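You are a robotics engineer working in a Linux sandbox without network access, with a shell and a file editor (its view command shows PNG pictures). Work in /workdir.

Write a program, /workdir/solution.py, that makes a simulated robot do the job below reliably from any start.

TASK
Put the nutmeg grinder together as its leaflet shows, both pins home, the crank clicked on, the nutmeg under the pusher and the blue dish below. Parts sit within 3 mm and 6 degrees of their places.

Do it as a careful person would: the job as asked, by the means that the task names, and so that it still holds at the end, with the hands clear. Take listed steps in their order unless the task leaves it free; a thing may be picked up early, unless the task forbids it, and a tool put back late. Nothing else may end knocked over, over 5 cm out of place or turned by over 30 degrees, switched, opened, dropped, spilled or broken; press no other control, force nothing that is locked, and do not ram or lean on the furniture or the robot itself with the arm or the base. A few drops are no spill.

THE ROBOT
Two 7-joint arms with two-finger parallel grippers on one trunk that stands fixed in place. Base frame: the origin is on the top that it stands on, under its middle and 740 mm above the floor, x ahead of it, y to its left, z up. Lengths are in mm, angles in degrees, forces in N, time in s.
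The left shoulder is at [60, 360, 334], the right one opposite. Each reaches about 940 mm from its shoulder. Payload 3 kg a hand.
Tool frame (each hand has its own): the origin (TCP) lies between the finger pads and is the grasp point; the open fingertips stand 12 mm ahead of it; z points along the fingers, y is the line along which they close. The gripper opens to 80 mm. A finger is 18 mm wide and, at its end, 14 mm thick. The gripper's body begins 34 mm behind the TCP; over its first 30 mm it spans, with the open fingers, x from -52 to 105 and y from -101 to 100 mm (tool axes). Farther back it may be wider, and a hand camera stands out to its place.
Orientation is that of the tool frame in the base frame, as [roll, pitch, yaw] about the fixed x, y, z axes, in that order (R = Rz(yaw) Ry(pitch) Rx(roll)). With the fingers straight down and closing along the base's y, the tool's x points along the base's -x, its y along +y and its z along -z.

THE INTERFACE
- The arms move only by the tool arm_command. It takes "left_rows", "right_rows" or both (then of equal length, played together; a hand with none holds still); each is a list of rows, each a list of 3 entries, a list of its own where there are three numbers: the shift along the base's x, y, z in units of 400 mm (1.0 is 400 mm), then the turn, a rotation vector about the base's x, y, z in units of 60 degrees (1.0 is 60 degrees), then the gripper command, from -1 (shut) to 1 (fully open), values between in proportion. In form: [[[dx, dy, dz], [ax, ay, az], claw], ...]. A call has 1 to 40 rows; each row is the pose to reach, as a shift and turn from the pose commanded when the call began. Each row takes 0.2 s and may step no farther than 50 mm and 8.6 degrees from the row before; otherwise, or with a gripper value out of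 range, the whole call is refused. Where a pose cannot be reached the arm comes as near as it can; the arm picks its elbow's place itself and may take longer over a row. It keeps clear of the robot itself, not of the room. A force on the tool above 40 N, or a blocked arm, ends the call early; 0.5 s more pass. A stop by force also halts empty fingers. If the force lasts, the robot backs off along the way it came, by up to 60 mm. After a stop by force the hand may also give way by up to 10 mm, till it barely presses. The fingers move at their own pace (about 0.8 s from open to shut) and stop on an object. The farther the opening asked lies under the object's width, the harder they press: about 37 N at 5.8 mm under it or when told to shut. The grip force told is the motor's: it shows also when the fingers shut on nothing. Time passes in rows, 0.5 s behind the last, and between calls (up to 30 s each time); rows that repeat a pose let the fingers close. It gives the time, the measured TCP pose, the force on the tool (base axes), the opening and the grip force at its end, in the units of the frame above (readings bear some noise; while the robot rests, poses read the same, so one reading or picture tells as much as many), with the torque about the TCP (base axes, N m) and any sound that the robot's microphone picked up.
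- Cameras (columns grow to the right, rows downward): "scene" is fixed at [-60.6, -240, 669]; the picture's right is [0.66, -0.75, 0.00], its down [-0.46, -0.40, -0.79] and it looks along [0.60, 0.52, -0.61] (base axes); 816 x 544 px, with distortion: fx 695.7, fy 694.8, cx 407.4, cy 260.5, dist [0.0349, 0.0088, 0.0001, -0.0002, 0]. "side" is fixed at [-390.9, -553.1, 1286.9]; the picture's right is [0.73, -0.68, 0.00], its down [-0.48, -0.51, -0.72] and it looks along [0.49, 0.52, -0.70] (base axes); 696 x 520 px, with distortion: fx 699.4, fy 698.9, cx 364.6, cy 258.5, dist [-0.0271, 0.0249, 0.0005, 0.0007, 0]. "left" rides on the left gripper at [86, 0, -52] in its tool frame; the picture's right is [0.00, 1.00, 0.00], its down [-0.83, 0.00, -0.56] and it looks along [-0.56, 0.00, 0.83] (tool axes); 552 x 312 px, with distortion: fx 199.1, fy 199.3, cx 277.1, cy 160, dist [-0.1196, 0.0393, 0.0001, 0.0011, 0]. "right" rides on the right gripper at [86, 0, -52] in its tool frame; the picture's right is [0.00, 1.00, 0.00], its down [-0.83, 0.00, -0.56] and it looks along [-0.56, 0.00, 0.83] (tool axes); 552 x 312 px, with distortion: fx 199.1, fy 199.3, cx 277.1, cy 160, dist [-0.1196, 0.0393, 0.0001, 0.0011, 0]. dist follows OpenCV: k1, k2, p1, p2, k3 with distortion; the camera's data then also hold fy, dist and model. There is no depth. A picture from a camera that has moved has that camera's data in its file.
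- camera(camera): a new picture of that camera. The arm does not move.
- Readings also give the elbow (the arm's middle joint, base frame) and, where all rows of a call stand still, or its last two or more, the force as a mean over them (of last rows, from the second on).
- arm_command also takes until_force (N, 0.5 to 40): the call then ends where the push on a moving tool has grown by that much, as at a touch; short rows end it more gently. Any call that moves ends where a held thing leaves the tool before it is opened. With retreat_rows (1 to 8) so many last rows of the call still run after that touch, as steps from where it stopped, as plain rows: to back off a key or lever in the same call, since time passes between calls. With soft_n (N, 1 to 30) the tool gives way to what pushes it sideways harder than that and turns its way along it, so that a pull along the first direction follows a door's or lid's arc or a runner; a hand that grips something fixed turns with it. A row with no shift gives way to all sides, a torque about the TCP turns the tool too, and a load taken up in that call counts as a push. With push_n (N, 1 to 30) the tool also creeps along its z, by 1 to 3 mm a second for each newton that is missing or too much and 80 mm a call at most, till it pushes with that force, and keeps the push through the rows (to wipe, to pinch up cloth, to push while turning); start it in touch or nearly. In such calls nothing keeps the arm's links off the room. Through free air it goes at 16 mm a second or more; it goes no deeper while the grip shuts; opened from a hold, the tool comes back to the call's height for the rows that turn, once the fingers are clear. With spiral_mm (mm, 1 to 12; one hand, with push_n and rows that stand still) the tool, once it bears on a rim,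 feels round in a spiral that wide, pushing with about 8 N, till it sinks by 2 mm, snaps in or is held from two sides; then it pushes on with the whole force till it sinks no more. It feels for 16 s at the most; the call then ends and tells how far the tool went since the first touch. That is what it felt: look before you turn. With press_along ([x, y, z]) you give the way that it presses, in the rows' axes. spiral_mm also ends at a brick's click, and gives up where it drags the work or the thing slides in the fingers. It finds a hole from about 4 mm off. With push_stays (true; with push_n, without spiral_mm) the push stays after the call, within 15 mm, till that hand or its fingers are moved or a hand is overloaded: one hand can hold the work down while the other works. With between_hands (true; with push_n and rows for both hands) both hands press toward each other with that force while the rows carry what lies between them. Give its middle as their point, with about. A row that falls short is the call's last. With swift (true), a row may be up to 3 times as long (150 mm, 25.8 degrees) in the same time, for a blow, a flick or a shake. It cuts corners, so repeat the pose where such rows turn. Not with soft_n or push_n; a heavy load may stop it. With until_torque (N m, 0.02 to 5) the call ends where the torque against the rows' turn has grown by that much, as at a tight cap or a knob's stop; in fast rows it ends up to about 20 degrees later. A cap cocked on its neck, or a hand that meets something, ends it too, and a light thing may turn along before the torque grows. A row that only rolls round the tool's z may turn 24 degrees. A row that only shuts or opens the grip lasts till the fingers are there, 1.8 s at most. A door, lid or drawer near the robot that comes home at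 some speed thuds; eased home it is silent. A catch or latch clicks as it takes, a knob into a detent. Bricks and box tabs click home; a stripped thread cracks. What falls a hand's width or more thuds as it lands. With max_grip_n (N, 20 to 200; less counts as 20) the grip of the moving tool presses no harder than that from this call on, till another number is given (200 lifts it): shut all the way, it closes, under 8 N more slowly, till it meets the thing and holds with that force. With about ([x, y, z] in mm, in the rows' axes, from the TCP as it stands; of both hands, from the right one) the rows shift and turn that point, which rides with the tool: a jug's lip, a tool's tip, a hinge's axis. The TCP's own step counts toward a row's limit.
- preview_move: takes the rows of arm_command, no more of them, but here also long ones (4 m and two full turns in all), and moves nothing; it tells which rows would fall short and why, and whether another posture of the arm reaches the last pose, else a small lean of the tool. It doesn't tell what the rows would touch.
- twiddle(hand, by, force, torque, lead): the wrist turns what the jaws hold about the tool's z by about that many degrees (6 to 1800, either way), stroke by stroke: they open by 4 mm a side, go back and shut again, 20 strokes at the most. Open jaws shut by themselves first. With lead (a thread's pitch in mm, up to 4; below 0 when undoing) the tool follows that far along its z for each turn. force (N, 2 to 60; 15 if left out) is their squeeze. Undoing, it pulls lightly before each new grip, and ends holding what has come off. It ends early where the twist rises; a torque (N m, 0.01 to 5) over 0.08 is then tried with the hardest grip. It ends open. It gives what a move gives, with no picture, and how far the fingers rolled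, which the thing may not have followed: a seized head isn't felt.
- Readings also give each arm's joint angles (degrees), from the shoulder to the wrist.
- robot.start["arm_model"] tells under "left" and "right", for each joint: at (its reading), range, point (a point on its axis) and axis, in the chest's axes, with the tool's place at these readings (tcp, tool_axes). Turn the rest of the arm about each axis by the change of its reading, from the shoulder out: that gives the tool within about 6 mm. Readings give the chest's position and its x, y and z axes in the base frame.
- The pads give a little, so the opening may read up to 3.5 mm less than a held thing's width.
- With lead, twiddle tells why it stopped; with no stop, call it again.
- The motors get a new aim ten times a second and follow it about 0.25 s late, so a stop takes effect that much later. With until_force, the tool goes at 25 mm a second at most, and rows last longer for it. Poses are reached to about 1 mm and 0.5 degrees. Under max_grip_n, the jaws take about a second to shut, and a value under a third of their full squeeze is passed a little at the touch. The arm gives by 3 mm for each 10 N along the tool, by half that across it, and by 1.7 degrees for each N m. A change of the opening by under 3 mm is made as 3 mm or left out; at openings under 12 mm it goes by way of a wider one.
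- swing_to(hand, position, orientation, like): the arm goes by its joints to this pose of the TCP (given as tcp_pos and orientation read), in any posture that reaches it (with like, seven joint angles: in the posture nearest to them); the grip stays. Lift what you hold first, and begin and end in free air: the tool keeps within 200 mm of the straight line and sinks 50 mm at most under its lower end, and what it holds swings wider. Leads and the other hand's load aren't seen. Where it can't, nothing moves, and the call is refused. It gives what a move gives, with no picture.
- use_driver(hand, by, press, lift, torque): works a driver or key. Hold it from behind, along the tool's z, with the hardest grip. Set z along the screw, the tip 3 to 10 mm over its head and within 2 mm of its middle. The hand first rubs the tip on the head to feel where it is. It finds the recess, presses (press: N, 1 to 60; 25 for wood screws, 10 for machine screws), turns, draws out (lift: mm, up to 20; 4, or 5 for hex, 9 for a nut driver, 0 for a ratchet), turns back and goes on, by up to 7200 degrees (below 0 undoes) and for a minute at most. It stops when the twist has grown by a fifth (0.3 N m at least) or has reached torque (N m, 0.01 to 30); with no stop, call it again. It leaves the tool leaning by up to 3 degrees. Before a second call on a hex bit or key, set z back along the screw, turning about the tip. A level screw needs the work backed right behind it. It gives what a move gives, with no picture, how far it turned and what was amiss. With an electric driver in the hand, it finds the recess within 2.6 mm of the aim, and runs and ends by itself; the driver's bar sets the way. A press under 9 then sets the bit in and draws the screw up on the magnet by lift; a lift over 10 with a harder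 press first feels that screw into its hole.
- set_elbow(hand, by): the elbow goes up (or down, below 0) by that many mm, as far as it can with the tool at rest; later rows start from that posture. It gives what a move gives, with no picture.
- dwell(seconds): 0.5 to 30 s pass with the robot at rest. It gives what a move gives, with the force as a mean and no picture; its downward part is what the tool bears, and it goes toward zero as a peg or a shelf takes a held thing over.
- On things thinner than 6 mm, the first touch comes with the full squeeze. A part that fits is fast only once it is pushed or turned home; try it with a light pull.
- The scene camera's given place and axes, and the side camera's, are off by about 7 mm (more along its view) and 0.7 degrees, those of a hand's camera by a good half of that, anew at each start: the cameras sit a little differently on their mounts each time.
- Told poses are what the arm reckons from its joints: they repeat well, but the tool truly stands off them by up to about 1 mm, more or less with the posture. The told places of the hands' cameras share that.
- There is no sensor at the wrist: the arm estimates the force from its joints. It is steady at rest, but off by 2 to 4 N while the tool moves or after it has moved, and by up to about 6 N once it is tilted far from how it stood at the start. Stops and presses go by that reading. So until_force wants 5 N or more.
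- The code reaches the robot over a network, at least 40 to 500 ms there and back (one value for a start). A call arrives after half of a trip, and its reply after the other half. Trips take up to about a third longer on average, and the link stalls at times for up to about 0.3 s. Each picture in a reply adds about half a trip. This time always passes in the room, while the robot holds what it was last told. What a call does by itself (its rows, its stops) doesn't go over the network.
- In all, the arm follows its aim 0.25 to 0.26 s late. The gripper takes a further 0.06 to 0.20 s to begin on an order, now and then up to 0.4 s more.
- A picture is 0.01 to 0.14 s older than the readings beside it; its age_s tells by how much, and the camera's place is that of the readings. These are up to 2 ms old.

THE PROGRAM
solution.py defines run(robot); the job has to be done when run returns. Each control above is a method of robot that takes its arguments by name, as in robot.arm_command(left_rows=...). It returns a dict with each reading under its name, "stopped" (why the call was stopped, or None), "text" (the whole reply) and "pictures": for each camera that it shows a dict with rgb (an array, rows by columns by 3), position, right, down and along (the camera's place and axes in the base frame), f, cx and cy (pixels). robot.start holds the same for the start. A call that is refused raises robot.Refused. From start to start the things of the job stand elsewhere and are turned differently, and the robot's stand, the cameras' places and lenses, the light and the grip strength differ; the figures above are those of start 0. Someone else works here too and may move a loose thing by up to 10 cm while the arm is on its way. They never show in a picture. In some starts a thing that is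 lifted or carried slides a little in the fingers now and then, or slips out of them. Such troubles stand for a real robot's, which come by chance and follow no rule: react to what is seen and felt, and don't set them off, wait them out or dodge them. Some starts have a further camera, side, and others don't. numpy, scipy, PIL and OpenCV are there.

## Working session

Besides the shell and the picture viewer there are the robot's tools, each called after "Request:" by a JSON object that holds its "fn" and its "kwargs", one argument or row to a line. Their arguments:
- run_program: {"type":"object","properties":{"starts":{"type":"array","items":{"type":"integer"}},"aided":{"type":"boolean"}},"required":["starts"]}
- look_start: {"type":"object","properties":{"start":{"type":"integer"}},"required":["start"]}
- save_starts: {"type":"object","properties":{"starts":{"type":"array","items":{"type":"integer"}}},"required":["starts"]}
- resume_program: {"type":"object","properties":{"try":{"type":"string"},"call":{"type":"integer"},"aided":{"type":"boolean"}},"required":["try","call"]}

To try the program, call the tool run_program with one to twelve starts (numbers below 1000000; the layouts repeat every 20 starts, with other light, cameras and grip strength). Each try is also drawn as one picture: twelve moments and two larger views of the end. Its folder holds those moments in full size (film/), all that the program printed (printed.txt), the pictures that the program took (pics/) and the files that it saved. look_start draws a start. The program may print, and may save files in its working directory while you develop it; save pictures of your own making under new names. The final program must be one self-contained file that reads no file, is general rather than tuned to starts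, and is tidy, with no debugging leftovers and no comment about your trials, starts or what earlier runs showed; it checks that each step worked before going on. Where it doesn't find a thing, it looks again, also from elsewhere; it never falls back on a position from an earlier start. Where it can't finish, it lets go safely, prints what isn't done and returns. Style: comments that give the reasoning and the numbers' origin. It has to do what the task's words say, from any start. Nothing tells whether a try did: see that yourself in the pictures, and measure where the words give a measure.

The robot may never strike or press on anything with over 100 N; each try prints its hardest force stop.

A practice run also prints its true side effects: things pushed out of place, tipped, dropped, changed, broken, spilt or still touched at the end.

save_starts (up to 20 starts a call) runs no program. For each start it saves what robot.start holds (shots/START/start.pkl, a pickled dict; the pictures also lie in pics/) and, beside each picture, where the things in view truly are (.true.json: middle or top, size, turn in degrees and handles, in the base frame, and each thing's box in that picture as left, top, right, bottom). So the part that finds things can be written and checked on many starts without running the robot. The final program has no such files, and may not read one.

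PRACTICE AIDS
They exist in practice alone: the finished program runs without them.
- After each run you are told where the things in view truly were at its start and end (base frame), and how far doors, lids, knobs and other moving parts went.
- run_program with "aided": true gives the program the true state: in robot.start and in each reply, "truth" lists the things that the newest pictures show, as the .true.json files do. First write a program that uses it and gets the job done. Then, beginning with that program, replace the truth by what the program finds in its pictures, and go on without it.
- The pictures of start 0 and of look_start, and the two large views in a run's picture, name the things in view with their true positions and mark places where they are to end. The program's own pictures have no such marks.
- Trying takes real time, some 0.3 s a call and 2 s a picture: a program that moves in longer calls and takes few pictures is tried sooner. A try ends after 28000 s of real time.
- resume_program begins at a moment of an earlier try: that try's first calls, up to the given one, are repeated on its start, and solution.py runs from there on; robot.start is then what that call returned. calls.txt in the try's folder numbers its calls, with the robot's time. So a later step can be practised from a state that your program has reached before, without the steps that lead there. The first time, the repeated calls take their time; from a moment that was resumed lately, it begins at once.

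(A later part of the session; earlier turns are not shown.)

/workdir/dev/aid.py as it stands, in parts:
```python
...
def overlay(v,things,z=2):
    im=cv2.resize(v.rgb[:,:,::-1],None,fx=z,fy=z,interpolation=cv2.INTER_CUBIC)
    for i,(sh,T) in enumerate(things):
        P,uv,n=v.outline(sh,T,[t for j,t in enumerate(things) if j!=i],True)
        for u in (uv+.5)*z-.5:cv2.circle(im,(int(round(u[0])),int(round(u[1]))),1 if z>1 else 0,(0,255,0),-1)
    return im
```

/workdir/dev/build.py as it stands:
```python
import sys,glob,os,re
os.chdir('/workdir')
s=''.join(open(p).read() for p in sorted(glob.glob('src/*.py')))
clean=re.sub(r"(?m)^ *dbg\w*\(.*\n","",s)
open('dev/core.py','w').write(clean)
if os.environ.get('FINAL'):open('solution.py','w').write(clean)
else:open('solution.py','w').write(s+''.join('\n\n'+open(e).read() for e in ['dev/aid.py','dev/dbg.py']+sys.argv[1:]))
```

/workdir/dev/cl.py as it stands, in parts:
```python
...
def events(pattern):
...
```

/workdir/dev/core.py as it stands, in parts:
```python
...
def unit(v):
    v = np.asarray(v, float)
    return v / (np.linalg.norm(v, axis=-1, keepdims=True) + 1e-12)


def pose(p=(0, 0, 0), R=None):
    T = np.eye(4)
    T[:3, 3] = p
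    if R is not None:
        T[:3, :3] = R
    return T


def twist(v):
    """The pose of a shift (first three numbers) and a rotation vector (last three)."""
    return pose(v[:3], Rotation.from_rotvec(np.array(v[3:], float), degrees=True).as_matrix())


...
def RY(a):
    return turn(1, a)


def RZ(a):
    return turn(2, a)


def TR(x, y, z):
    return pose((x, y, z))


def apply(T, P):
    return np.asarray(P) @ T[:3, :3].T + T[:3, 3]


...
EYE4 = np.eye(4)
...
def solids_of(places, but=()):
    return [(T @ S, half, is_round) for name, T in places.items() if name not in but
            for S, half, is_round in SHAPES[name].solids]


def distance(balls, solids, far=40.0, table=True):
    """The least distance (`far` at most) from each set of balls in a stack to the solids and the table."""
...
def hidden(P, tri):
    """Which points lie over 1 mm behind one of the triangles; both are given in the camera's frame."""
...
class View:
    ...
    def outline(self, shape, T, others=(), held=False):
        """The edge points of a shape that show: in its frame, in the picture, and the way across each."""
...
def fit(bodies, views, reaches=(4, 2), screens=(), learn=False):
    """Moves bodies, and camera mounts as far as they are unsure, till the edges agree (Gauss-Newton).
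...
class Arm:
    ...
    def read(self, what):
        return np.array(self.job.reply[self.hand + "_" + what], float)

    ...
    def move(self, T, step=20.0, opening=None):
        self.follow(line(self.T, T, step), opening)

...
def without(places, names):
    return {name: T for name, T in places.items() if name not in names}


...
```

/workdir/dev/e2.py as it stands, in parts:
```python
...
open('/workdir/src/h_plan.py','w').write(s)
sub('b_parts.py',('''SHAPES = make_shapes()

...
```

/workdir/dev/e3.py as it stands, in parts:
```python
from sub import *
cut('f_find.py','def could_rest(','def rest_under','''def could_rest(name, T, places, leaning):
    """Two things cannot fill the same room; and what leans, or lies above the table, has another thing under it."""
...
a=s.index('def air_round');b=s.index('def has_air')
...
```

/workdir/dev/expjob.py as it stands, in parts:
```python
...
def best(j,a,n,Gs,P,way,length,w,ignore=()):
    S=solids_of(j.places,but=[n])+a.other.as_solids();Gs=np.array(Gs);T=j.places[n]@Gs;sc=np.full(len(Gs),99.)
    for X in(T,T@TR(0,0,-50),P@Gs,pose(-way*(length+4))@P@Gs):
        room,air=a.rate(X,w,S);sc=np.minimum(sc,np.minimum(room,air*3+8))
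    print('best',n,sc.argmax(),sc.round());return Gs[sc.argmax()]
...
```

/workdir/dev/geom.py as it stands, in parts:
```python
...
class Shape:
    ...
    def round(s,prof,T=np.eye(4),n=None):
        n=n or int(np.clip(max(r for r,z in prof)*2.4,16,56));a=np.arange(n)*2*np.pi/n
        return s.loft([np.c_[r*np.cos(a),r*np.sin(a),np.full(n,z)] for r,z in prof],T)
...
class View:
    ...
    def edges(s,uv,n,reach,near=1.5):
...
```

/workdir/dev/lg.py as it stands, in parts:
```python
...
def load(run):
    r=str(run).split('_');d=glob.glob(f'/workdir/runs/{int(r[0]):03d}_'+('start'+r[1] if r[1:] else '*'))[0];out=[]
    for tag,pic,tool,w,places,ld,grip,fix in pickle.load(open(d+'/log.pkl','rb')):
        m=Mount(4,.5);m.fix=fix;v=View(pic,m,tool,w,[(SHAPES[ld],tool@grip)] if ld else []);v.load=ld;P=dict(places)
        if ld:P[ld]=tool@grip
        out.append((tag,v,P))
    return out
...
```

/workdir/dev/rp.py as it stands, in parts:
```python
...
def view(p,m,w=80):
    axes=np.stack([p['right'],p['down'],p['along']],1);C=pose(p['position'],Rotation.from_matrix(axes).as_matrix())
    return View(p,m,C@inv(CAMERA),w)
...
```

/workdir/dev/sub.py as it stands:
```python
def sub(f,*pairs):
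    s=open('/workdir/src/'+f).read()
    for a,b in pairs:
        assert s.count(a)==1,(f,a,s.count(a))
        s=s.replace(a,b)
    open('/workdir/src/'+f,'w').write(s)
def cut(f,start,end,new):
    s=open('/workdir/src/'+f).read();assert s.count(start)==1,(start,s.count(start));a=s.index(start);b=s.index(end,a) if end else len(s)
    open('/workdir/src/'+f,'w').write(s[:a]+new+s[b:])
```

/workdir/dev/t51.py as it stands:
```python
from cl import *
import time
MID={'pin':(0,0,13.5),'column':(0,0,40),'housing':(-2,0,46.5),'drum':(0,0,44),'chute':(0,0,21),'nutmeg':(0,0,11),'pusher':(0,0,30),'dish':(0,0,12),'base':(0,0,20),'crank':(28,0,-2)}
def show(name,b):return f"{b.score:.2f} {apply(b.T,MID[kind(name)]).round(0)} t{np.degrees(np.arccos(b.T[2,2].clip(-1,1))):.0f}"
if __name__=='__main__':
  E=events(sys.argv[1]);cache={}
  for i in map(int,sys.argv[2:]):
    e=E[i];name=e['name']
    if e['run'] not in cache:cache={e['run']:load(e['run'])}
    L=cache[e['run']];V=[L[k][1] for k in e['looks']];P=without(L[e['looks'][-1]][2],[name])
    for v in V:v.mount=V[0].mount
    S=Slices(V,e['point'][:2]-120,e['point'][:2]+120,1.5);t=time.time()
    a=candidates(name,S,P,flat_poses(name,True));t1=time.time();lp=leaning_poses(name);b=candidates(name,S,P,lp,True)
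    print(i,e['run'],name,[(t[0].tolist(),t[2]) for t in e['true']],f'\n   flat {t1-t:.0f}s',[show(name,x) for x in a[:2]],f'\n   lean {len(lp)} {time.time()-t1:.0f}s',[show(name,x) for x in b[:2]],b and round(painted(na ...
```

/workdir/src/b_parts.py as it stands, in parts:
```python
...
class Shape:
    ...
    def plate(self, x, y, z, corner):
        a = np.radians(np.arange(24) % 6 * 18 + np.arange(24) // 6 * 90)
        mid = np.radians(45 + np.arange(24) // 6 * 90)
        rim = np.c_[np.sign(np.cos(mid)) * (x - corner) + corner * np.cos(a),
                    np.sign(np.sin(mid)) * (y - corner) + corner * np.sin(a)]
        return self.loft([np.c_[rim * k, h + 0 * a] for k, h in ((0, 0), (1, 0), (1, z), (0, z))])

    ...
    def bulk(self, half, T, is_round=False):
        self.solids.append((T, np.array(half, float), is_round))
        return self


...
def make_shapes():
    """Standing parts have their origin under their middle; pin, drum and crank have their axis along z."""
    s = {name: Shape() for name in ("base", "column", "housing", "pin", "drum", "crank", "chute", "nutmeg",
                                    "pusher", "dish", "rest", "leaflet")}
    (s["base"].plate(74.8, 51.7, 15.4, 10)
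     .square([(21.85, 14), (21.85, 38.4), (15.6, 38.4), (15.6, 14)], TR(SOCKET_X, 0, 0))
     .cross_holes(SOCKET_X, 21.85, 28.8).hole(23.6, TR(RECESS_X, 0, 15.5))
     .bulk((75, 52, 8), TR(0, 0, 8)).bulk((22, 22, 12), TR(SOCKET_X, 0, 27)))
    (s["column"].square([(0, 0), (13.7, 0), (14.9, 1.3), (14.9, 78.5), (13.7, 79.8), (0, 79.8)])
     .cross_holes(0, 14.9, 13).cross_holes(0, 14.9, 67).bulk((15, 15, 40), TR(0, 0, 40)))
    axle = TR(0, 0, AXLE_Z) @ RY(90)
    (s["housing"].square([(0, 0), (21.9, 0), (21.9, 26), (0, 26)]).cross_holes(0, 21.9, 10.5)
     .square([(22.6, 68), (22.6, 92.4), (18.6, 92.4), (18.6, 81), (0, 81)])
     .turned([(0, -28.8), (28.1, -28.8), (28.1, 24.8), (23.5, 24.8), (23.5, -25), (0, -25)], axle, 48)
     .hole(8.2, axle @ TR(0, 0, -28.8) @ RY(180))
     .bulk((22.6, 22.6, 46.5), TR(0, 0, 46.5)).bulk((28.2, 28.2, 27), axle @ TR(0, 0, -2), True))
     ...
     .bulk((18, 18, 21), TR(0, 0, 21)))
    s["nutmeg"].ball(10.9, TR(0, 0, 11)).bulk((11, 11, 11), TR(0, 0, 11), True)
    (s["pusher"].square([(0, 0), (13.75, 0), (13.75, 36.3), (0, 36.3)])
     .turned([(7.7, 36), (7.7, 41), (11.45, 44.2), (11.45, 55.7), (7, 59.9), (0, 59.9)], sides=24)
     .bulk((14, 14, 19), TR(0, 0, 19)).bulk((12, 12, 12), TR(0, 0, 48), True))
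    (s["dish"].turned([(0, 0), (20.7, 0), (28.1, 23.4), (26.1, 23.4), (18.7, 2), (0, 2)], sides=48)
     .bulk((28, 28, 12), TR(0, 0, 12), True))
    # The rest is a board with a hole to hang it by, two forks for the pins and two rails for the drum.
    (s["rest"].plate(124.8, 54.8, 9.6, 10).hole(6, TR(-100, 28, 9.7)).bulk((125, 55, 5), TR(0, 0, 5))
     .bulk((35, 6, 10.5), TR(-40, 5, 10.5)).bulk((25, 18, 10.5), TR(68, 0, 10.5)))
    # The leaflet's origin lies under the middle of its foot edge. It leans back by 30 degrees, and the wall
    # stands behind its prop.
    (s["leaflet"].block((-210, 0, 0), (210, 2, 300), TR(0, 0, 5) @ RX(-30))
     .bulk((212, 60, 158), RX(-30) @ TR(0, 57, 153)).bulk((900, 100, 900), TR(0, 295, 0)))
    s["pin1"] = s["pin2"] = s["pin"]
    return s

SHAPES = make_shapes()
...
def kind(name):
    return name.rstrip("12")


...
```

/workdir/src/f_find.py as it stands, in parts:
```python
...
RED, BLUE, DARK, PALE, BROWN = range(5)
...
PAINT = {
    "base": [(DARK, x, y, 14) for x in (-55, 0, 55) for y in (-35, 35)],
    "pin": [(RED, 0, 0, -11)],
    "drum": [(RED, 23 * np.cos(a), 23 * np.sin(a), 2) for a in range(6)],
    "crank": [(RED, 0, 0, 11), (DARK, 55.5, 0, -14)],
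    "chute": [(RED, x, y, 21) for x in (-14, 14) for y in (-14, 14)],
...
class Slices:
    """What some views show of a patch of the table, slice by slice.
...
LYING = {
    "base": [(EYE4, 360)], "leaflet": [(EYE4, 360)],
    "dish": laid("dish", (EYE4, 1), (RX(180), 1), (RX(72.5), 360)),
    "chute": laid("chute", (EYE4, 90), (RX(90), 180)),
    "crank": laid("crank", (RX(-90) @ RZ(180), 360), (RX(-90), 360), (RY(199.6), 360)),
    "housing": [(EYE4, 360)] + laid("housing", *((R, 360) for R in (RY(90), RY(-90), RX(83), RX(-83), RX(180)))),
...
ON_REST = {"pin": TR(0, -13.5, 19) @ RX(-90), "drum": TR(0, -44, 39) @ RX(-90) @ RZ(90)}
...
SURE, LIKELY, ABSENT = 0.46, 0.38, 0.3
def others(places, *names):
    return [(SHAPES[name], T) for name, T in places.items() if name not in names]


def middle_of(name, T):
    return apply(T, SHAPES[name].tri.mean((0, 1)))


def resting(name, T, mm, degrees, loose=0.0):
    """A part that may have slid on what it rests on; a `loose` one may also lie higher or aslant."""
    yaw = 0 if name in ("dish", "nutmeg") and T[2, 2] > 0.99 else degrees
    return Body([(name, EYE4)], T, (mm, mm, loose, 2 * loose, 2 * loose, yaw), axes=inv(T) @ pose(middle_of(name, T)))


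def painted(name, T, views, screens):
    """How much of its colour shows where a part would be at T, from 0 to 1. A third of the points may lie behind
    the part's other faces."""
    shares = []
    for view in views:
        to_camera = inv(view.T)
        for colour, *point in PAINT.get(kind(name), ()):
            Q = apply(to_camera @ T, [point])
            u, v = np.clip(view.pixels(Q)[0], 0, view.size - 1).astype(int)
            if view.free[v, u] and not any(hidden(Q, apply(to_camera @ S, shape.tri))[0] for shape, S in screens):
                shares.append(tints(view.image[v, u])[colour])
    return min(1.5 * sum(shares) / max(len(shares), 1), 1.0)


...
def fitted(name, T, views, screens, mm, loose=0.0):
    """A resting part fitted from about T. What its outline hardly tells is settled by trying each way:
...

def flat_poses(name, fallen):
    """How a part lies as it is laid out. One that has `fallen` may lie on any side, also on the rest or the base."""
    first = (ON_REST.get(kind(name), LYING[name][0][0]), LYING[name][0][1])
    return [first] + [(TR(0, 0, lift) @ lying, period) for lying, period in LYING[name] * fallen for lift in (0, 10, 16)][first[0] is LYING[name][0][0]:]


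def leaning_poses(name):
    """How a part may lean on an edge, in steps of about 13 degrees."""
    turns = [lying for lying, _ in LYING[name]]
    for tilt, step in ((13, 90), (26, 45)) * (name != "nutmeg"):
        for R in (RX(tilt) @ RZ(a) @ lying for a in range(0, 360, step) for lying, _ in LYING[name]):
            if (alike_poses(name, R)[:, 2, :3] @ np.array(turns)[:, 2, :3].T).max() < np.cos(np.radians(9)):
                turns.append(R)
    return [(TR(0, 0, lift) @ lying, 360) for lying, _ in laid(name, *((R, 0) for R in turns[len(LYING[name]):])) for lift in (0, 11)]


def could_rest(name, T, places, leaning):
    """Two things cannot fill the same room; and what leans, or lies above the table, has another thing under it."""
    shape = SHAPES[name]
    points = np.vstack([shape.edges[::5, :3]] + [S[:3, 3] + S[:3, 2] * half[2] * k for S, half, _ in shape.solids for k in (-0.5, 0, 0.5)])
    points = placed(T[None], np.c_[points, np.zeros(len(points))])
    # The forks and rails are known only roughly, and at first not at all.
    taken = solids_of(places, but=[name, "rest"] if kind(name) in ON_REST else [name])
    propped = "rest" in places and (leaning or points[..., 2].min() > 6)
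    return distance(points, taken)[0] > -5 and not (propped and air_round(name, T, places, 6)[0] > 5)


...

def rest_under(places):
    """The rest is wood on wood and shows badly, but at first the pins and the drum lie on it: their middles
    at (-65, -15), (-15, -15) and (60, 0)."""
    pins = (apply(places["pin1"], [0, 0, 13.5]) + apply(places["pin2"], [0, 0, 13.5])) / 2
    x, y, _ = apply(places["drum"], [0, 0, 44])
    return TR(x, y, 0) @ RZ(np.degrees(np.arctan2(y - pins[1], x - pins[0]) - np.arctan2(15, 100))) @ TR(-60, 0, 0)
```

```bash
cd /workdir/dev; export OMP_NUM_THREADS=1 OPENBLAS_NUM_THREADS=1; cat > e4.py <<'E'
from sub import *
cut('f_find.py','def flat_poses(','def leaning_poses','''def first_pose(name):
    return [(ON_REST.get(kind(name), LYING[name][0][0]), LYING[name][0][1])]


def flat_poses(name):
    """How a part may lie flat on the table, on the rest or on the base's plate."""
    poses = [(TR(0, 0, lift) @ lying, period) for lying, period in LYING[name] for lift in (0, 10, 16)]
    return poses + first_pose(name) * (name == "drum")


''')
cut('f_find.py','def could_rest(','def rest_under','''def could_rest(name, T, places, slack):
    """Two things cannot fill the same room, and a part's middle lies among the points that bear it, which are
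    those within `slack` mm of the table or of another thing."""
    shape = SHAPES[name]
    inner = [S[:3, 3] + S[:3, 2] * half[2] * k for S, half, _ in shape.solids for k in (-0.5, 0, 0.5)]
    points = apply(T, np.vstack([shape.edges[::3, :3], inner]))
    balls = np.c_[points, np.zeros(len(points))][:, None]
    # The rest's forks and rails count as blocks, though there is room in them.
    taken = solids_of(places, but=[name, "rest"]) + solids_of({"rest": places["rest"]} if "rest" in places else {})[:1]
    borne = points[distance(balls, solids_of(places, but=[name]), slack + 1) < slack, :2].astype(np.float32)
    return distance(balls, taken).min() > -5 and ("rest" not in places or len(borne) > 0 and cv2.pointPolygonTest(
        cv2.convexHull(borne), middle_of(name, T)[:2].tolist(), True) > -10)


def candidates(name, slices, places, poses, loose=0):
    """Fits of a part where the slices suggest it in one of these poses, best first. `places` are the other things."""
    def ranked_with(T):
        body = fitted(name, T, slices.views, screens, 2 * slices.slack + 1, loose)
        # Among many poses some will fit clutter by chance, so then the colour has to be right, too.
        if len(poses) > 1 and kind(name) in PAINT:
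            body.score -= 0.2 * (1 - painted(name, body.T, slices.views, screens))
        possible = body.points > 30 and could_rest(name, body.T, places, 3)
        return sorted(bodies + [body], key=lambda body: -body.score) if possible else bodies

    guesses = sorted((guess for lying, period in poses for guess in slices.guesses(name, lying, period)), key=lambda guess: -guess[0])
    bodies, screens, dice = [], others(places, name), np.random.default_rng(0)
    for k, T in enumerate(islice((T for _, T in guesses if could_rest(name, T, places, 3 + loose)), 16)):
        bodies = ranked_with(T)
        if bodies and bodies[0].score > SURE and k >= (5 if len(poses) > 1 else 1):
            break
    # With all six freedoms, a fit is easily caught on wrong edges, so the best ones are shaken.
    for k in range(36 * bool(loose and bodies)):
        body = bodies[min(k % 3, len(bodies) - 1)]
        bodies = ranked_with(body.T @ body.axes @ twist(dice.normal(size=6) * [2, 2, 2, 5, 5, 2]) @ inv(body.axes))
    return bodies


''')
sub('b_parts.py',('.bulk((75, 52, 8), TR(0, 0, 8))','.bulk((75, 52, 8), TR(0, 0, 8))'),('.bulk((125, 55, 5), TR(0, 0, 5))','.bulk((125, 55, 10), EYE4)'))
E
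python3 e4.py; cd ..; python3 dev/build.py; cd dev; sed -i 's/flat_poses(name,True)/flat_poses(name)/; s/lp,True)/lp,4)/' t51.py
(python3 t51.py '056_*' 2 4 5 6 7 8 9 10 13 15 16 > o1.txt 2>&1 & python3 t51.py '056_*' 44 46 49 50 52 53 54 55 56 57 58 > o2.txt 2>&1; wait); cat o1.txt o2.txt
```

```text
2 56_23 column [([300.0, 409.0, 15.0], 90.0)] 
   flat 1s ['0.48 [300. 410.  15.] t90', '0.32 [299. 410.  15.] t90'] 
   lean 36 9s ['0.50 [301. 410.  13.] t88', '0.49 [299. 410.  14.] t89'] 0.0
4 56_26 pin1 [([401.0, 238.0, 19.0], 90.0), ([482.0, 159.0, 19.0], 90.0)] 
   flat 1s ['0.20 [397. 213.  45.] t0', '0.05 [480. 160.  25.] t90'] 
   lean 30 6s ['0.28 [401. 237.  10.] t111', '0.28 [401. 237.  10.] t111'] 1.0
5 56_30 pin1 [([412.0, 190.0, 19.0], 90.0), ([377.0, 336.0, 14.0], 98.0)] 
   flat 1s ['0.29 [354. 333.  35.] t0', '0.25 [362. 356.  19.] t90'] 
   lean 30 6s ['0.52 [377. 336.  14.] t81', '0.51 [377. 336.  14.] t80'] 1.0
6 56_30 pin2 [([337.0, 270.0, 9.0], 90.0), ([411.0, 385.0, 29.0], 92.0)] 
   flat 1s ['0.26 [349. 294.  35.] t0', '-0.02 [296. 220.  36.] t0'] 
   lean 30 6s ['0.53 [339. 271.   7.] t93', '0.52 [339. 271.   7.] t93'] 1.0
7 56_30 drum [([524.0, 333.0, 36.0], 75.0)] 
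   flat 1s ['0.17 [529. 337.  24.] t92'] 
   lean 18 7s ['0.36 [524. 326.  31.] t75', '0.32 [521. 330.  32.] t75'] 0.6
8 56_30 drum [([524.0, 333.0, 36.0], 75.0)] 
   flat 1s ['0.18 [530. 337.  24.] t92'] 
   lean 18 6s ['0.29 [521. 332.  34.] t80', '0.27 [523. 334.  36.] t76'] 0.2
9 56_30 crank [([305.0, 218.0, 14.0], 90.0)] 
   flat 2s ['0.55 [305. 219.  14.] t90', '0.29 [303. 219.  14.] t90'] 
   lean 72 12s ['0.56 [305. 219.  14.] t92', '0.52 [305. 219.  13.] t89'] 1.0
10 56_31 pin1 [([202.0, 238.0, 9.0], 90.0), ([468.0, 67.0, 19.0], 90.0)] 
   flat 0s ['0.19 [468.  70.  25.] t90'] 
   lean 30 5s ['0.31 [469.  73.  24.] t105', '0.27 [473.  72.  25.] t113'] 1.0
13 56_32 pusher [([582.0, 362.0, 30.0], 0.0)] 
   flat 1s ['0.55 [583. 363.  30.] t0', '0.22 [471. 311.  30.] t0'] 
   lean 30 5s ['0.33 [475. 314.  35.] t22', '0.33 [473. 313.  33.] t25'] 0.0
15 56_32 pusher [([412.0, 381.0, 177.0], 1.0)] 
   flat 1s ['0.24 [200.  95.  14.] t90', '0.23 [215.  97.  14.] t90'] 
   lean 30 5s ['0.26 [171.  80.  13.] t91', '0.24 [179.  88.  20.] t108'] 0.0
16 56_32 pusher [([412.0, 381.0, 177.0], 1.0)] 
   flat 1s ['0.29 [411. 340.  46.] t0', '0.28 [395. 336.  30.] t90'] 
   lean 30 5s ['0.28 [432. 340.  28.] t86', '0.28 [434. 339.  30.] t88'] 0.0
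44 56_33 nutmeg [([306.0, 210.0, 11.0], 62.0)] 
   flat 0s ['0.62 [306. 211.  11.] t0', '0.26 [188. 138.  21.] t0'] 
   lean 0 0s [] []
46 56_34 column [([381.0, 326.0, 15.0], 90.0)] 
   flat 1s ['0.59 [381. 326.  15.] t90', '0.54 [381. 326.  15.] t90'] 
   lean 36 9s ['0.59 [381. 326.  15.] t90', '0.58 [381. 326.  15.] t90'] 0.0
49 56_36 pin1 [([362.0, 136.0, 19.0], 90.0), ([366.0, 272.0, 16.0], 102.0)] 
   flat 1s ['0.24 [357. 264.   9.] t90', '0.23 [396. 230.   9.] t90'] 
   lean 30 7s ['0.28 [355. 266.  11.] t85', '0.28 [356. 264.  13.] t85'] 1.0
50 56_37 pin1 [([390.0, 150.0, 19.0], 90.0), ([482.0, 116.0, 19.0], 90.0)] 
   flat 1s ['0.21 [419. 137.  19.] t90', '0.18 [422. 137.  25.] t90'] 
   lean 30 6s ['0.36 [387. 148.  18.] t94', '0.35 [389. 150.  15.] t98'] 1.0
52 56_39 column [([412.0, 393.0, 56.0], 0.0)] 
   flat 2s ['0.32 [376.  75.  15.] t90', '0.28 [348. 131.  15.] t90'] 
   lean 36 8s ['0.43 [357. 135.  18.] t94', '0.41 [355. 135.  18.] t93'] 0.0
53 56_39 column [([412.0, 393.0, 56.0], 0.0)] 
   flat 2s ['0.28 [185. 123.  15.] t90', '0.26 [192.  98.  15.] t90'] 
   lean 36 7s ['0.27 [176.  61.  18.] t94', '0.27 [169.  70.  15.] t93'] 0.0
54 56_39 drum [([490.0, 401.0, 37.0], 100.0)] 
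   flat 1s ['0.42 [487. 398.  40.] t93', '0.31 [485. 398.  39.] t90'] 
   lean 18 7s ['0.45 [491. 402.  38.] t99', '0.44 [491. 401.  38.] t98'] 0.9
55 56_39 drum [([555.0, 453.0, 23.0], 93.0)] 
   flat 1s ['0.59 [555. 452.  24.] t93', '0.30 [574. 374.  24.] t92'] 
   lean 18 6s ['0.61 [555. 453.  22.] t93', '0.60 [555. 453.  22.] t93'] 1.0
56 56_40 column [([476.0, 377.0, 56.0], 0.0)] 
   flat 1s ['0.57 [476. 378.  56.] t0', '0.25 [569. 478.  25.] t90'] 
   lean 36 7s ['0.38 [415. 313.  31.] t93', '0.37 [415. 313.  29.] t91'] 0.0
57 56_40 crank [([288.0, 187.0, 14.0], 90.0)] 
   flat 2s ['0.51 [288. 189.  14.] t90', '0.34 [288. 188.  14.] t90'] 
   lean 72 11s ['0.55 [288. 188.  15.] t89', '0.55 [288. 189.  14.] t89'] 1.0
58 56_40 housing [([205.0, 252.0, 27.0], 90.0)] 
   flat 3s ['0.53 [204. 253.  27.] t90', '0.43 [202. 250.  27.] t90'] 
   lean 144 22s ['0.39 [205. 250.  26.] t92', '0.39 [202. 249.  26.] t91'] 0.0
```

```bash
cd /workdir/dev; export OMP_NUM_THREADS=1 OPENBLAS_NUM_THREADS=1; python3 - <<'E'
from sub import *
sub('f_find.py',('''        cv2.convexHull(borne), middle_of(name, T)[:2].tolist(), True) > -10)''','''        cv2.convexHull(borne), apply(T, weighty)[:2].tolist(), True) > -8)'''),
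('''    points = apply(T, np.vstack([shape.edges[::3, :3], inner]))
''','''    weighty = np.average(inner[1::3], 0, [half.prod() for _, half, _ in shape.solids])
    points = apply(T, np.vstack([shape.edges[::3, :3], inner]))
'''))
E
cd ..; python3 dev/build.py; cd dev; cat > t52.py <<'E'
from t51 import *
E=events('056_*');e=E[int(sys.argv[1])];name=e['name'];L=load(e['run']);V=[L[k][1] for k in e['looks']];P=without(L[e['looks'][-1]][2],[name])
for v in V:v.mount=V[0].mount
S=Slices(V,e['point'][:2]-120,e['point'][:2]+120,1.5);sc=others(P)
g=sorted((g for ly,p in leaning_poses(name) for g in S.guesses(name,ly,p)),key=lambda g:-g[0])
for s,T in g[:8]:
    b=fitted(name,T,V,sc,4,4);print(round(s,2),apply(T,MID[name]).round(),round(np.degrees(np.arccos(T[2,2]))),np.round(np.degrees(np.arctan2(T[1,2],T[0,2]))),could_rest(name,T,P,7),round(painted(name,T,V,sc),1),'->',show(name,b),round(painted(name,b.T,V,sc),1))
c=e['true'][0][0];best=[]
for yaw in range(0,360,3):
    T=pose(c)@RZ(yaw)@RY(e['true'][0][2])@TR(0,0,-44);best.append((painted(name,T,V,sc),yaw,T))
best.sort(key=lambda b:-b[0])
for p,yaw,T in best[:5]:
    b=resting(name,T,1,2,1);fit([b],V,(),sc);print(round(p,2),yaw,show(name,b),round(painted(name,b.T,V,sc),1),could_rest(name,b.T,P,3))
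T=best[0][2]
cv2.imwrite('../pics/a.png',np.hstack([overlay(v,[(SHAPES[name],T)],4)[300:900,850:1400] for v in V]))
E
python3 t52.py 7
```

```text
0.15 [523. 331.  36.] 74 174.0 True 0.4 -> 0.61 [524. 333.  34.] t74 0.4
0.14 [524. 330.  41.] 66 174.0 True 0.3 -> 0.38 [520. 328.  37.] t66 0.0
0.13 [523. 335.  33.] 79 171.0 True 0.3 -> 0.38 [522. 333.  31.] t78 0.3
0.08 [523. 330.  44.] 79 171.0 False 0.2 -> 0.38 [521. 330.  39.] t80 0.2
0.08 [530. 335.  24.] 92 168.0 True 0.5 -> 0.37 [525. 336.  28.] t93 0.3
0.06 [608. 319.  24.] 92 -12.0 False 0.4 -> 0.30 [605. 317.  19.] t93 0.2
0.06 [433. 400.  24.] 92 81.0 False 0.3 -> 0.23 [433. 403.  23.] t92 0.2
0.05 [528. 329.  47.] 74 174.0 False 0.4 -> 0.29 [524. 331.  48.] t74 0.2
0.54 165 0.28 [524. 333.  36.] t76 0.5 True
0.48 162 0.28 [524. 333.  36.] t76 0.6 True
0.47 159 0.28 [524. 333.  36.] t75 0.5 True
0.42 168 0.28 [524. 333.  36.] t76 0.5 True
0.42 186 0.25 [524. 333.  36.] t75 0.4 True
```

View /workdir/pics/a.png

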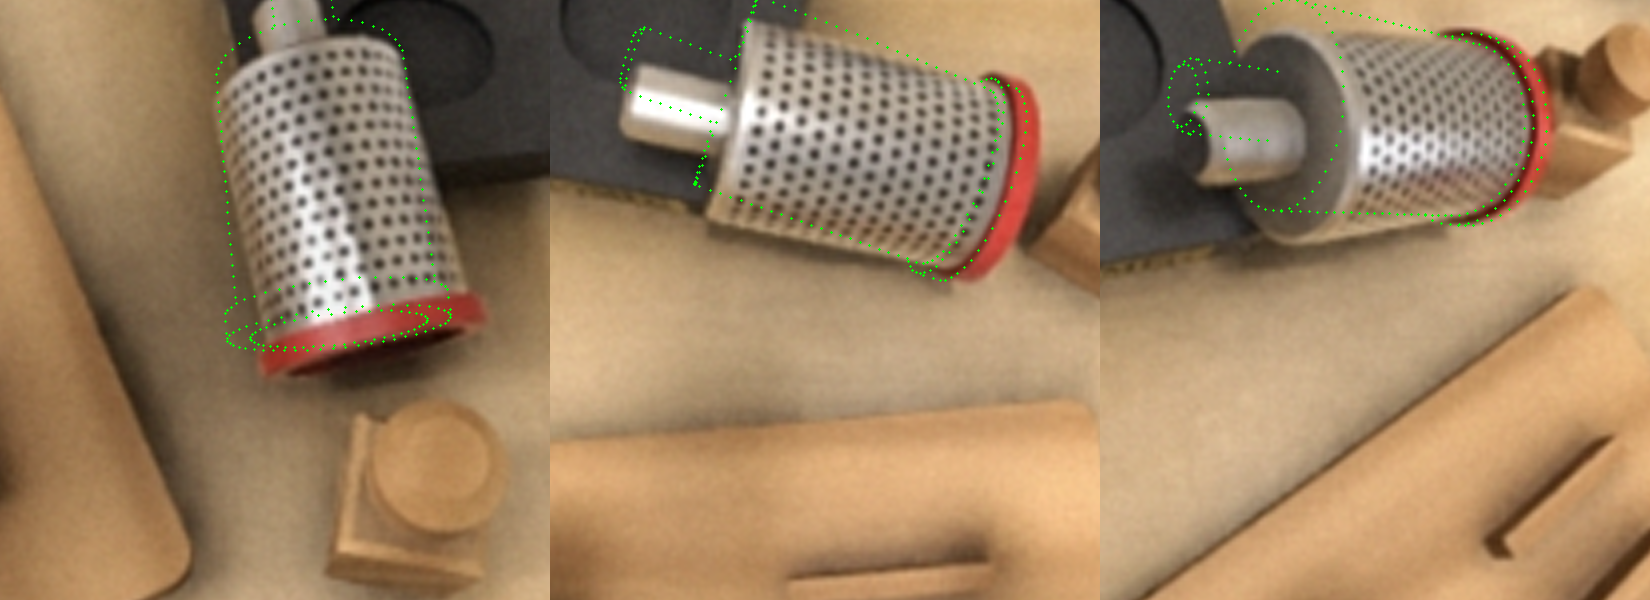

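```bash
cd /workdir/dev; export OMP_NUM_THREADS=1 OPENBLAS_NUM_THREADS=1; python3 - <<'E'
from sub import *
sub('f_find.py',('''    """How much of its colour shows where a part would be at T, from 0 to 1. A third of the points may lie behind
    the part's other faces."""''','''    """How much of its colour shows where a part would be at T, from 0 to 1. Points over 16 mm behind the part's
    own faces are left out, and a quarter of the rest may be spoilt by gloss or shade."""'''),
('''            if view.free[v, u] and not any(hidden(Q, apply(to_camera @ S, shape.tri))[0] for shape, S in screens):
                shares''','''            if (view.free[v, u] and not hidden(Q - 15 * unit(Q), apply(to_camera @ T, SHAPES[name].tri))[0]
                    and not any(hidden(Q, apply(to_camera @ S, shape.tri))[0] for shape, S in screens)):
                shares'''),('min(1.5 * sum(shares)','min(1.33 * sum(shares)'))
E
cd ..; python3 dev/build.py; cd dev; cat >> t52.py <<'E'
b=fitted(name,g[0][1],V,sc,4,4);pts=apply(b.T,SHAPES[name].edges[::3,:3]);B=np.c_[pts,np.zeros(len(pts))][:,None]
print(could_rest(name,b.T,P,3),pts[:,2].min(),{n:distance(B,solids_of({n:T}),table=False).min().round(1) for n,T in P.items()})
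E
python3 t52.py 7
```

```text
0.15 [523. 331.  36.] 74 174.0 True 0.5 -> 0.61 [524. 333.  34.] t74 0.6
0.14 [524. 330.  41.] 66 174.0 True 0.4 -> 0.38 [520. 328.  37.] t66 0.0
0.13 [523. 335.  33.] 79 171.0 True 0.4 -> 0.38 [522. 333.  31.] t78 0.4
0.08 [523. 330.  44.] 79 171.0 False 0.3 -> 0.38 [521. 330.  39.] t80 0.3
0.08 [530. 335.  24.] 92 168.0 True 0.5 -> 0.37 [525. 336.  28.] t93 0.4
0.06 [608. 319.  24.] 92 -12.0 False 0.2 -> 0.30 [605. 317.  19.] t93 0.1
0.06 [433. 400.  24.] 92 81.0 False 0.2 -> 0.23 [433. 403.  23.] t92 0.2
0.05 [528. 329.  47.] 74 174.0 False 0.6 -> 0.29 [524. 331.  48.] t74 0.3
0.62 165 0.28 [524. 333.  36.] t76 0.6 True
0.55 162 0.28 [524. 333.  36.] t76 0.6 True
0.53 159 0.28 [524. 333.  36.] t75 0.5 True
0.48 168 0.28 [524. 333.  36.] t76 0.6 True
0.45 156 0.25 [524. 333.  36.] t76 0.5 True
True -3.3287042771101056 {'base': np.float64(-3.8), 'dish': np.float64(40.0), 'chute': np.float64(40.0), 'leaflet': np.float64(40.0), 'crank': np.float64(40.0), 'housing': np.float64(40.0), 'pin1': np.float64(40.0), 'pin2': np.float64(40.0), 'column': np.float64(40.0), 'pusher': np.float64(13.5), 'nutmeg': np.float64(40.0), 'rest': np.float64(28.8)}
```

```bash
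cd /workdir/dev; export OMP_NUM_THREADS=1 OPENBLAS_NUM_THREADS=1; python3 - <<'E'
from sub import *
sub('f_find.py',('(RED, 23 * np.cos(a), 23 * np.sin(a), 2)','(RED, 24 * np.cos(a), 24 * np.sin(a), 1.5)'))
E
cd ..; python3 dev/build.py; cd dev; (python3 t51.py '056_*' 4 5 6 7 8 10 > o1.txt 2>&1 & python3 t51.py '056_*' 49 50 52 54 55 > o2.txt 2>&1; wait); cat o1.txt o2.txt; python3 lg.py 56_39 31,32,33 1.3 raw
```

```text
4 56_26 pin1 [([401.0, 238.0, 19.0], 90.0), ([482.0, 159.0, 19.0], 90.0)] 
   flat 1s ['0.45 [400. 238.  19.] t90', '0.20 [397. 213.  45.] t0'] 
   lean 30 5s ['0.47 [400. 238.  19.] t90', '0.47 [400. 238.  19.] t90'] 1.0
5 56_30 pin1 [([412.0, 190.0, 19.0], 90.0), ([377.0, 336.0, 14.0], 98.0)] 
   flat 1s ['0.35 [328. 331.   9.] t90', '0.29 [358. 357.   9.] t90'] 
   lean 30 5s ['0.52 [377. 336.  14.] t81', '0.51 [377. 336.  14.] t80'] 1.0
6 56_30 pin2 [([337.0, 270.0, 9.0], 90.0), ([411.0, 385.0, 29.0], 92.0)] 
   flat 1s ['0.48 [338. 272.   9.] t90', '0.30 [365. 311.   9.] t90'] 
   lean 30 5s ['0.55 [337. 271.   8.] t90', '0.55 [337. 271.   8.] t90'] 1.0
7 56_30 drum [([524.0, 333.0, 36.0], 75.0)] 
   flat 1s ['0.19 [529. 337.  24.] t92'] 
   lean 18 5s ['0.37 [524. 329.  36.] t79', '0.37 [524. 329.  32.] t78'] 0.9
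8 56_30 drum [([524.0, 333.0, 36.0], 75.0)] 
   flat 1s ['0.22 [530. 337.  24.] t92'] 
   lean 18 5s ['0.42 [525. 333.  35.] t73', '0.40 [524. 329.  32.] t79'] 0.8
10 56_31 pin1 [([202.0, 238.0, 9.0], 90.0), ([468.0, 67.0, 19.0], 90.0)] 
   flat 1s ['0.19 [468.  70.  25.] t90', '0.02 [467.  18.  25.] t90'] 
   lean 30 5s ['0.14 [470.  71.  23.] t86', '0.14 [469.  70.  24.] t84'] 0.0
49 56_36 pin1 [([362.0, 136.0, 19.0], 90.0), ([366.0, 272.0, 16.0], 102.0)] 
   flat 1s ['0.24 [357. 264.   9.] t90', '0.24 [403. 258.   9.] t90'] 
   lean 30 5s ['0.31 [403. 260.  14.] t77', '0.31 [402. 260.  13.] t78'] 1.0
50 56_37 pin1 [([390.0, 150.0, 19.0], 90.0), ([482.0, 116.0, 19.0], 90.0)] 
   flat 1s ['0.45 [389. 151.  19.] t90', '0.24 [405. 104.  19.] t90'] 
   lean 30 5s ['0.46 [389. 151.  20.] t89', '0.46 [388. 151.  20.] t89'] 1.0
52 56_39 column [([412.0, 393.0, 56.0], 0.0)] 
   flat 1s ['0.32 [376.  75.  15.] t90', '0.28 [348. 131.  15.] t90'] 
   lean 36 7s ['0.43 [357. 135.  18.] t94', '0.41 [355. 135.  18.] t93'] 0.0
54 56_39 drum [([490.0, 401.0, 37.0], 100.0)] 
   flat 1s ['0.42 [487. 398.  40.] t93', '0.36 [485. 398.  39.] t90'] 
   lean 18 6s ['0.45 [487. 399.  38.] t95', '0.37 [489. 403.  39.] t94'] 1.0
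55 56_39 drum [([555.0, 453.0, 23.0], 93.0)] 
   flat 1s ['0.59 [555. 452.  24.] t93', '0.28 [574. 374.  24.] t92'] 
   lean 18 6s ['0.61 [555. 453.  22.] t93', '0.60 [555. 453.  22.] t93'] 1.0
```

View /workdir/pics/a.png

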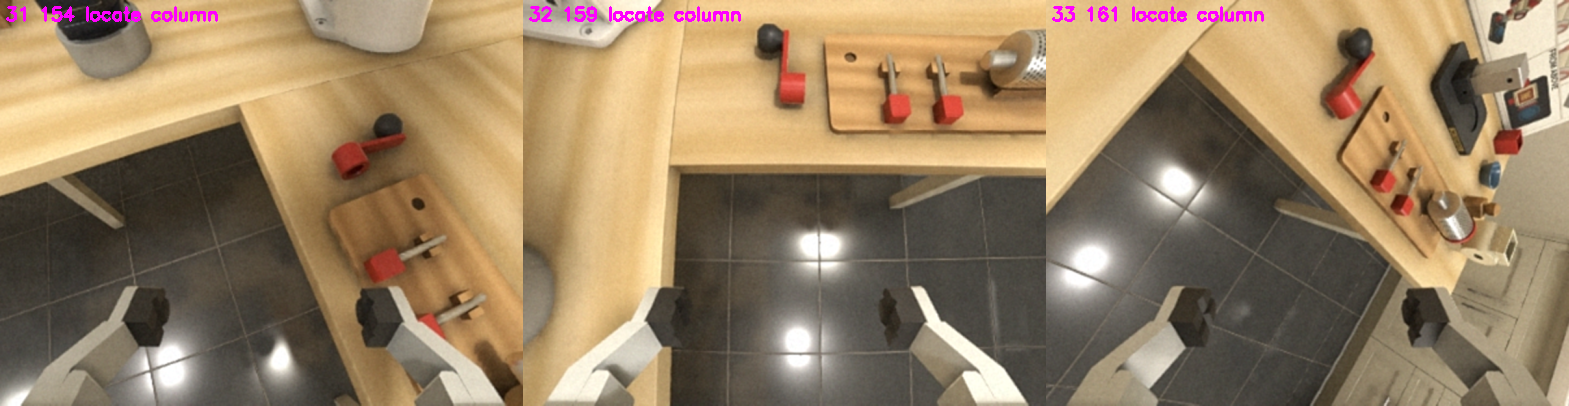

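```bash
cd /workdir/dev; export OMP_NUM_THREADS=1 OPENBLAS_NUM_THREADS=1; python3 - <<'E'
from sub import *
sub('f_find.py',('''    def ranked_with(T):
        body = fitted(name, T, slices.views, screens, 2 * slices.slack + 1, loose)''','''    def ranked_with(T, mm=2 * slices.slack + 1):
        body = fitted(name, T, slices.views, screens, mm, loose)'''),
('''        bodies = ranked_with(T)
''','''        bodies = ranked_with(T)
        bodies = ranked_with(T, 1.2) if loose else bodies
'''),
('''[2, 2, 2, 5, 5, 2]) @ inv(body.axes))''','''[1.5, 1.5, 1.5, 3, 3, 2]) @ inv(body.axes), 1.2 + 2 * (k % 2))'''))
E
cd ..; python3 dev/build.py; cd dev; (python3 t51.py '056_*' 4 5 7 8 10 > o1.txt 2>&1 & python3 t51.py '056_*' 49 50 52 54 55 > o2.txt 2>&1; wait); cat o1.txt o2.txt
```

```text
4 56_26 pin1 [([401.0, 238.0, 19.0], 90.0), ([482.0, 159.0, 19.0], 90.0)] 
   flat 1s ['0.45 [400. 238.  19.] t90', '0.20 [397. 213.  45.] t0'] 
   lean 30 6s ['0.46 [400. 238.  19.] t90', '0.46 [400. 238.  19.] t89'] 1.0
5 56_30 pin1 [([412.0, 190.0, 19.0], 90.0), ([377.0, 336.0, 14.0], 98.0)] 
   flat 1s ['0.35 [328. 331.   9.] t90', '0.29 [358. 357.   9.] t90'] 
   lean 30 5s ['0.50 [377. 336.  14.] t80', '0.48 [377. 338.   9.] t89'] 1.0
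7 56_30 drum [([524.0, 333.0, 36.0], 75.0)] 
   flat 1s ['0.19 [529. 337.  24.] t92'] 
   lean 18 6s ['0.40 [524. 329.  32.] t76', '0.39 [524. 328.  33.] t78'] 1.0
8 56_30 drum [([524.0, 333.0, 36.0], 75.0)] 
   flat 1s ['0.22 [530. 337.  24.] t92'] 
   lean 18 6s ['0.41 [524. 329.  34.] t78', '0.39 [524. 328.  33.] t79'] 1.0
10 56_31 pin1 [([202.0, 238.0, 9.0], 90.0), ([468.0, 67.0, 19.0], 90.0)] 
   flat 1s ['0.19 [468.  70.  25.] t90', '0.02 [467.  18.  25.] t90'] 
   lean 30 6s ['0.27 [442.  44.  19.] t111', '0.22 [442.  44.  24.] t107'] 1.0
49 56_36 pin1 [([362.0, 136.0, 19.0], 90.0), ([366.0, 272.0, 16.0], 102.0)] 
   flat 1s ['0.24 [357. 264.   9.] t90', '0.24 [403. 258.   9.] t90'] 
   lean 30 6s ['0.30 [404. 260.  15.] t72', '0.29 [401. 258.  18.] t67'] 1.0
50 56_37 pin1 [([390.0, 150.0, 19.0], 90.0), ([482.0, 116.0, 19.0], 90.0)] 
   flat 1s ['0.45 [389. 151.  19.] t90', '0.24 [405. 104.  19.] t90'] 
   lean 30 6s ['0.46 [388. 151.  20.] t89', '0.44 [389. 151.  19.] t90'] 1.0
52 56_39 column [([412.0, 393.0, 56.0], 0.0)] 
   flat 1s ['0.32 [376.  75.  15.] t90', '0.28 [348. 131.  15.] t90'] 
   lean 36 8s ['0.44 [360. 135.  18.] t86', '0.43 [357. 135.  17.] t89'] 0.0
54 56_39 drum [([490.0, 401.0, 37.0], 100.0)] 
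   flat 1s ['0.42 [487. 398.  40.] t93', '0.36 [485. 398.  39.] t90'] 
   lean 18 7s ['0.49 [488. 399.  36.] t98', '0.43 [489. 401.  37.] t94'] 1.0
55 56_39 drum [([555.0, 453.0, 23.0], 93.0)] 
   flat 1s ['0.59 [555. 452.  24.] t93', '0.28 [574. 374.  24.] t92'] 
   lean 18 6s ['0.61 [555. 453.  22.] t93', '0.61 [555. 453.  21.] t93'] 1.0
```

```bash
cd /workdir/dev; export OMP_NUM_THREADS=1 OPENBLAS_NUM_THREADS=1; python3 t52.py 7 | head -5; cat > t53.py <<'E'
exec(open('t52.py').read().split('g=sorted')[0])
T0=pose([524,333,34.5])@RZ(174)@RY(74)@TR(0,0,-44)
b=fitted(name,T0,V,sc,2,4);print(show(name,b),np.degrees(np.arctan2(b.T[1,2],b.T[0,2])),painted(name,b.T,V,sc));T0=b.T
dice=np.random.default_rng(0)
for amp in(1,2,3):
  for mm in(0.5,1.2,2.5,4):
    r=[fitted(name,T0@b.axes@twist(dice.normal(size=6)*amp*np.array([1,1,1,2,2,1]))@inv(b.axes),V,sc,mm,4).score for _ in range(12)];print(amp,mm,np.sort(r).round(2))
cv2.imwrite('../pics/a.png',np.hstack([overlay(v,[(SHAPES[name],T0)],4)[200:800,850:1400] for v in V]))
E
python3 t53.py 7
```

```text
0.14 [523. 331.  36.] 74 174.0 True 0.5 -> 0.61 [524. 333.  34.] t74 0.6
0.14 [524. 330.  41.] 66 174.0 True 0.4 -> 0.38 [520. 328.  37.] t66 0.0
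0.1 [523. 332.  33.] 79 171.0 True 0.4 -> 0.43 [521. 332.  36.] t79 0.3
0.07 [523. 330.  44.] 79 171.0 False 0.3 -> 0.38 [521. 330.  39.] t80 0.3
0.07 [530. 338.  24.] 92 168.0 True 0.4 -> 0.33 [528. 337.  28.] t93 0.4
0.62 [524. 333.  34.] t74 173.62307314178696 0.42366892
1 0.5 [0.27 0.3  0.31 0.31 0.32 0.33 0.35 0.36 0.36 0.41 0.41 0.42]
1 1.2 [0.32 0.34 0.34 0.34 0.35 0.36 0.36 0.37 0.41 0.41 0.41 0.42]
1 2.5 [0.35 0.36 0.37 0.38 0.38 0.41 0.41 0.41 0.42 0.42 0.42 0.43]
1 4 [0.36 0.36 0.37 0.37 0.38 0.39 0.4  0.41 0.42 0.43 0.45 0.47]
2 0.5 [0.26 0.26 0.3  0.3  0.31 0.32 0.34 0.35 0.35 0.39 0.4  0.41]
2 1.2 [0.26 0.27 0.3  0.3  0.31 0.32 0.33 0.34 0.35 0.39 0.39 0.4 ]
2 2.5 [0.31 0.32 0.33 0.33 0.33 0.34 0.35 0.35 0.36 0.37 0.39 0.42]
2 4 [0.34 0.34 0.34 0.35 0.36 0.37 0.39 0.39 0.41 0.41 0.41 0.43]
3 0.5 [0.25 0.27 0.28 0.28 0.29 0.3  0.31 0.31 0.33 0.34 0.35 0.35]
3 1.2 [0.27 0.27 0.27 0.31 0.31 0.31 0.32 0.33 0.33 0.35 0.35 0.39]
3 2.5 [0.28 0.28 0.29 0.29 0.3  0.33 0.34 0.35 0.36 0.36 0.37 0.38]
3 4 [0.3  0.33 0.34 0.35 0.35 0.36 0.37 0.38 0.4  0.41 0.42 0.43]
```

```bash
cd /workdir/dev; export OMP_NUM_THREADS=1 OPENBLAS_NUM_THREADS=1; cat >> t53.py <<'E'
print(b.points,[len(v.outline(SHAPES[name],T0,sc)[1]) for v in V])
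S0=T0@b.axes@twist([1,1,1,2,2,1])@inv(b.axes)
c=resting(name,S0,4,8,4)
for it in range(6):
    fit([c],V,(4,),sc);print(c.move.round(1),round(c.score,2),c.points,c.spread.round(2))
E
python3 t53.py 7 | tail -7
```

```text
630 [214, 202, 215]
[-0.7 -0.5 -3.6  3.3  0.7 -0.7] 0.4 646 [0.46 0.43 1.72 6.1  0.69 2.06]
[-1.5  2.6  0.9  1.6  1.4 -0.4] 0.41 648 [0.47 0.63 1.65 6.29 0.7  2.12]
[-4.4 -2.  -6.3  2.2  2.5 -0.1] 0.28 644 [0.47 0.62 1.72 6.84 0.79 2.31]
[-0.3 -0.2 -2.8  1.7  2.1  0.3] 0.37 649 [0.46 0.64 1.64 6.7  0.73 2.26]
[-0.9 -0.1 -4.5  1.6  2.1  0.2] 0.39 649 [0.46 0.58 1.69 6.63 0.73 2.22]
[-1.3  2.8  1.1  1.5  1.8 -0.4] 0.41 648 [0.47 0.57 1.69 6.56 0.73 2.22]
```

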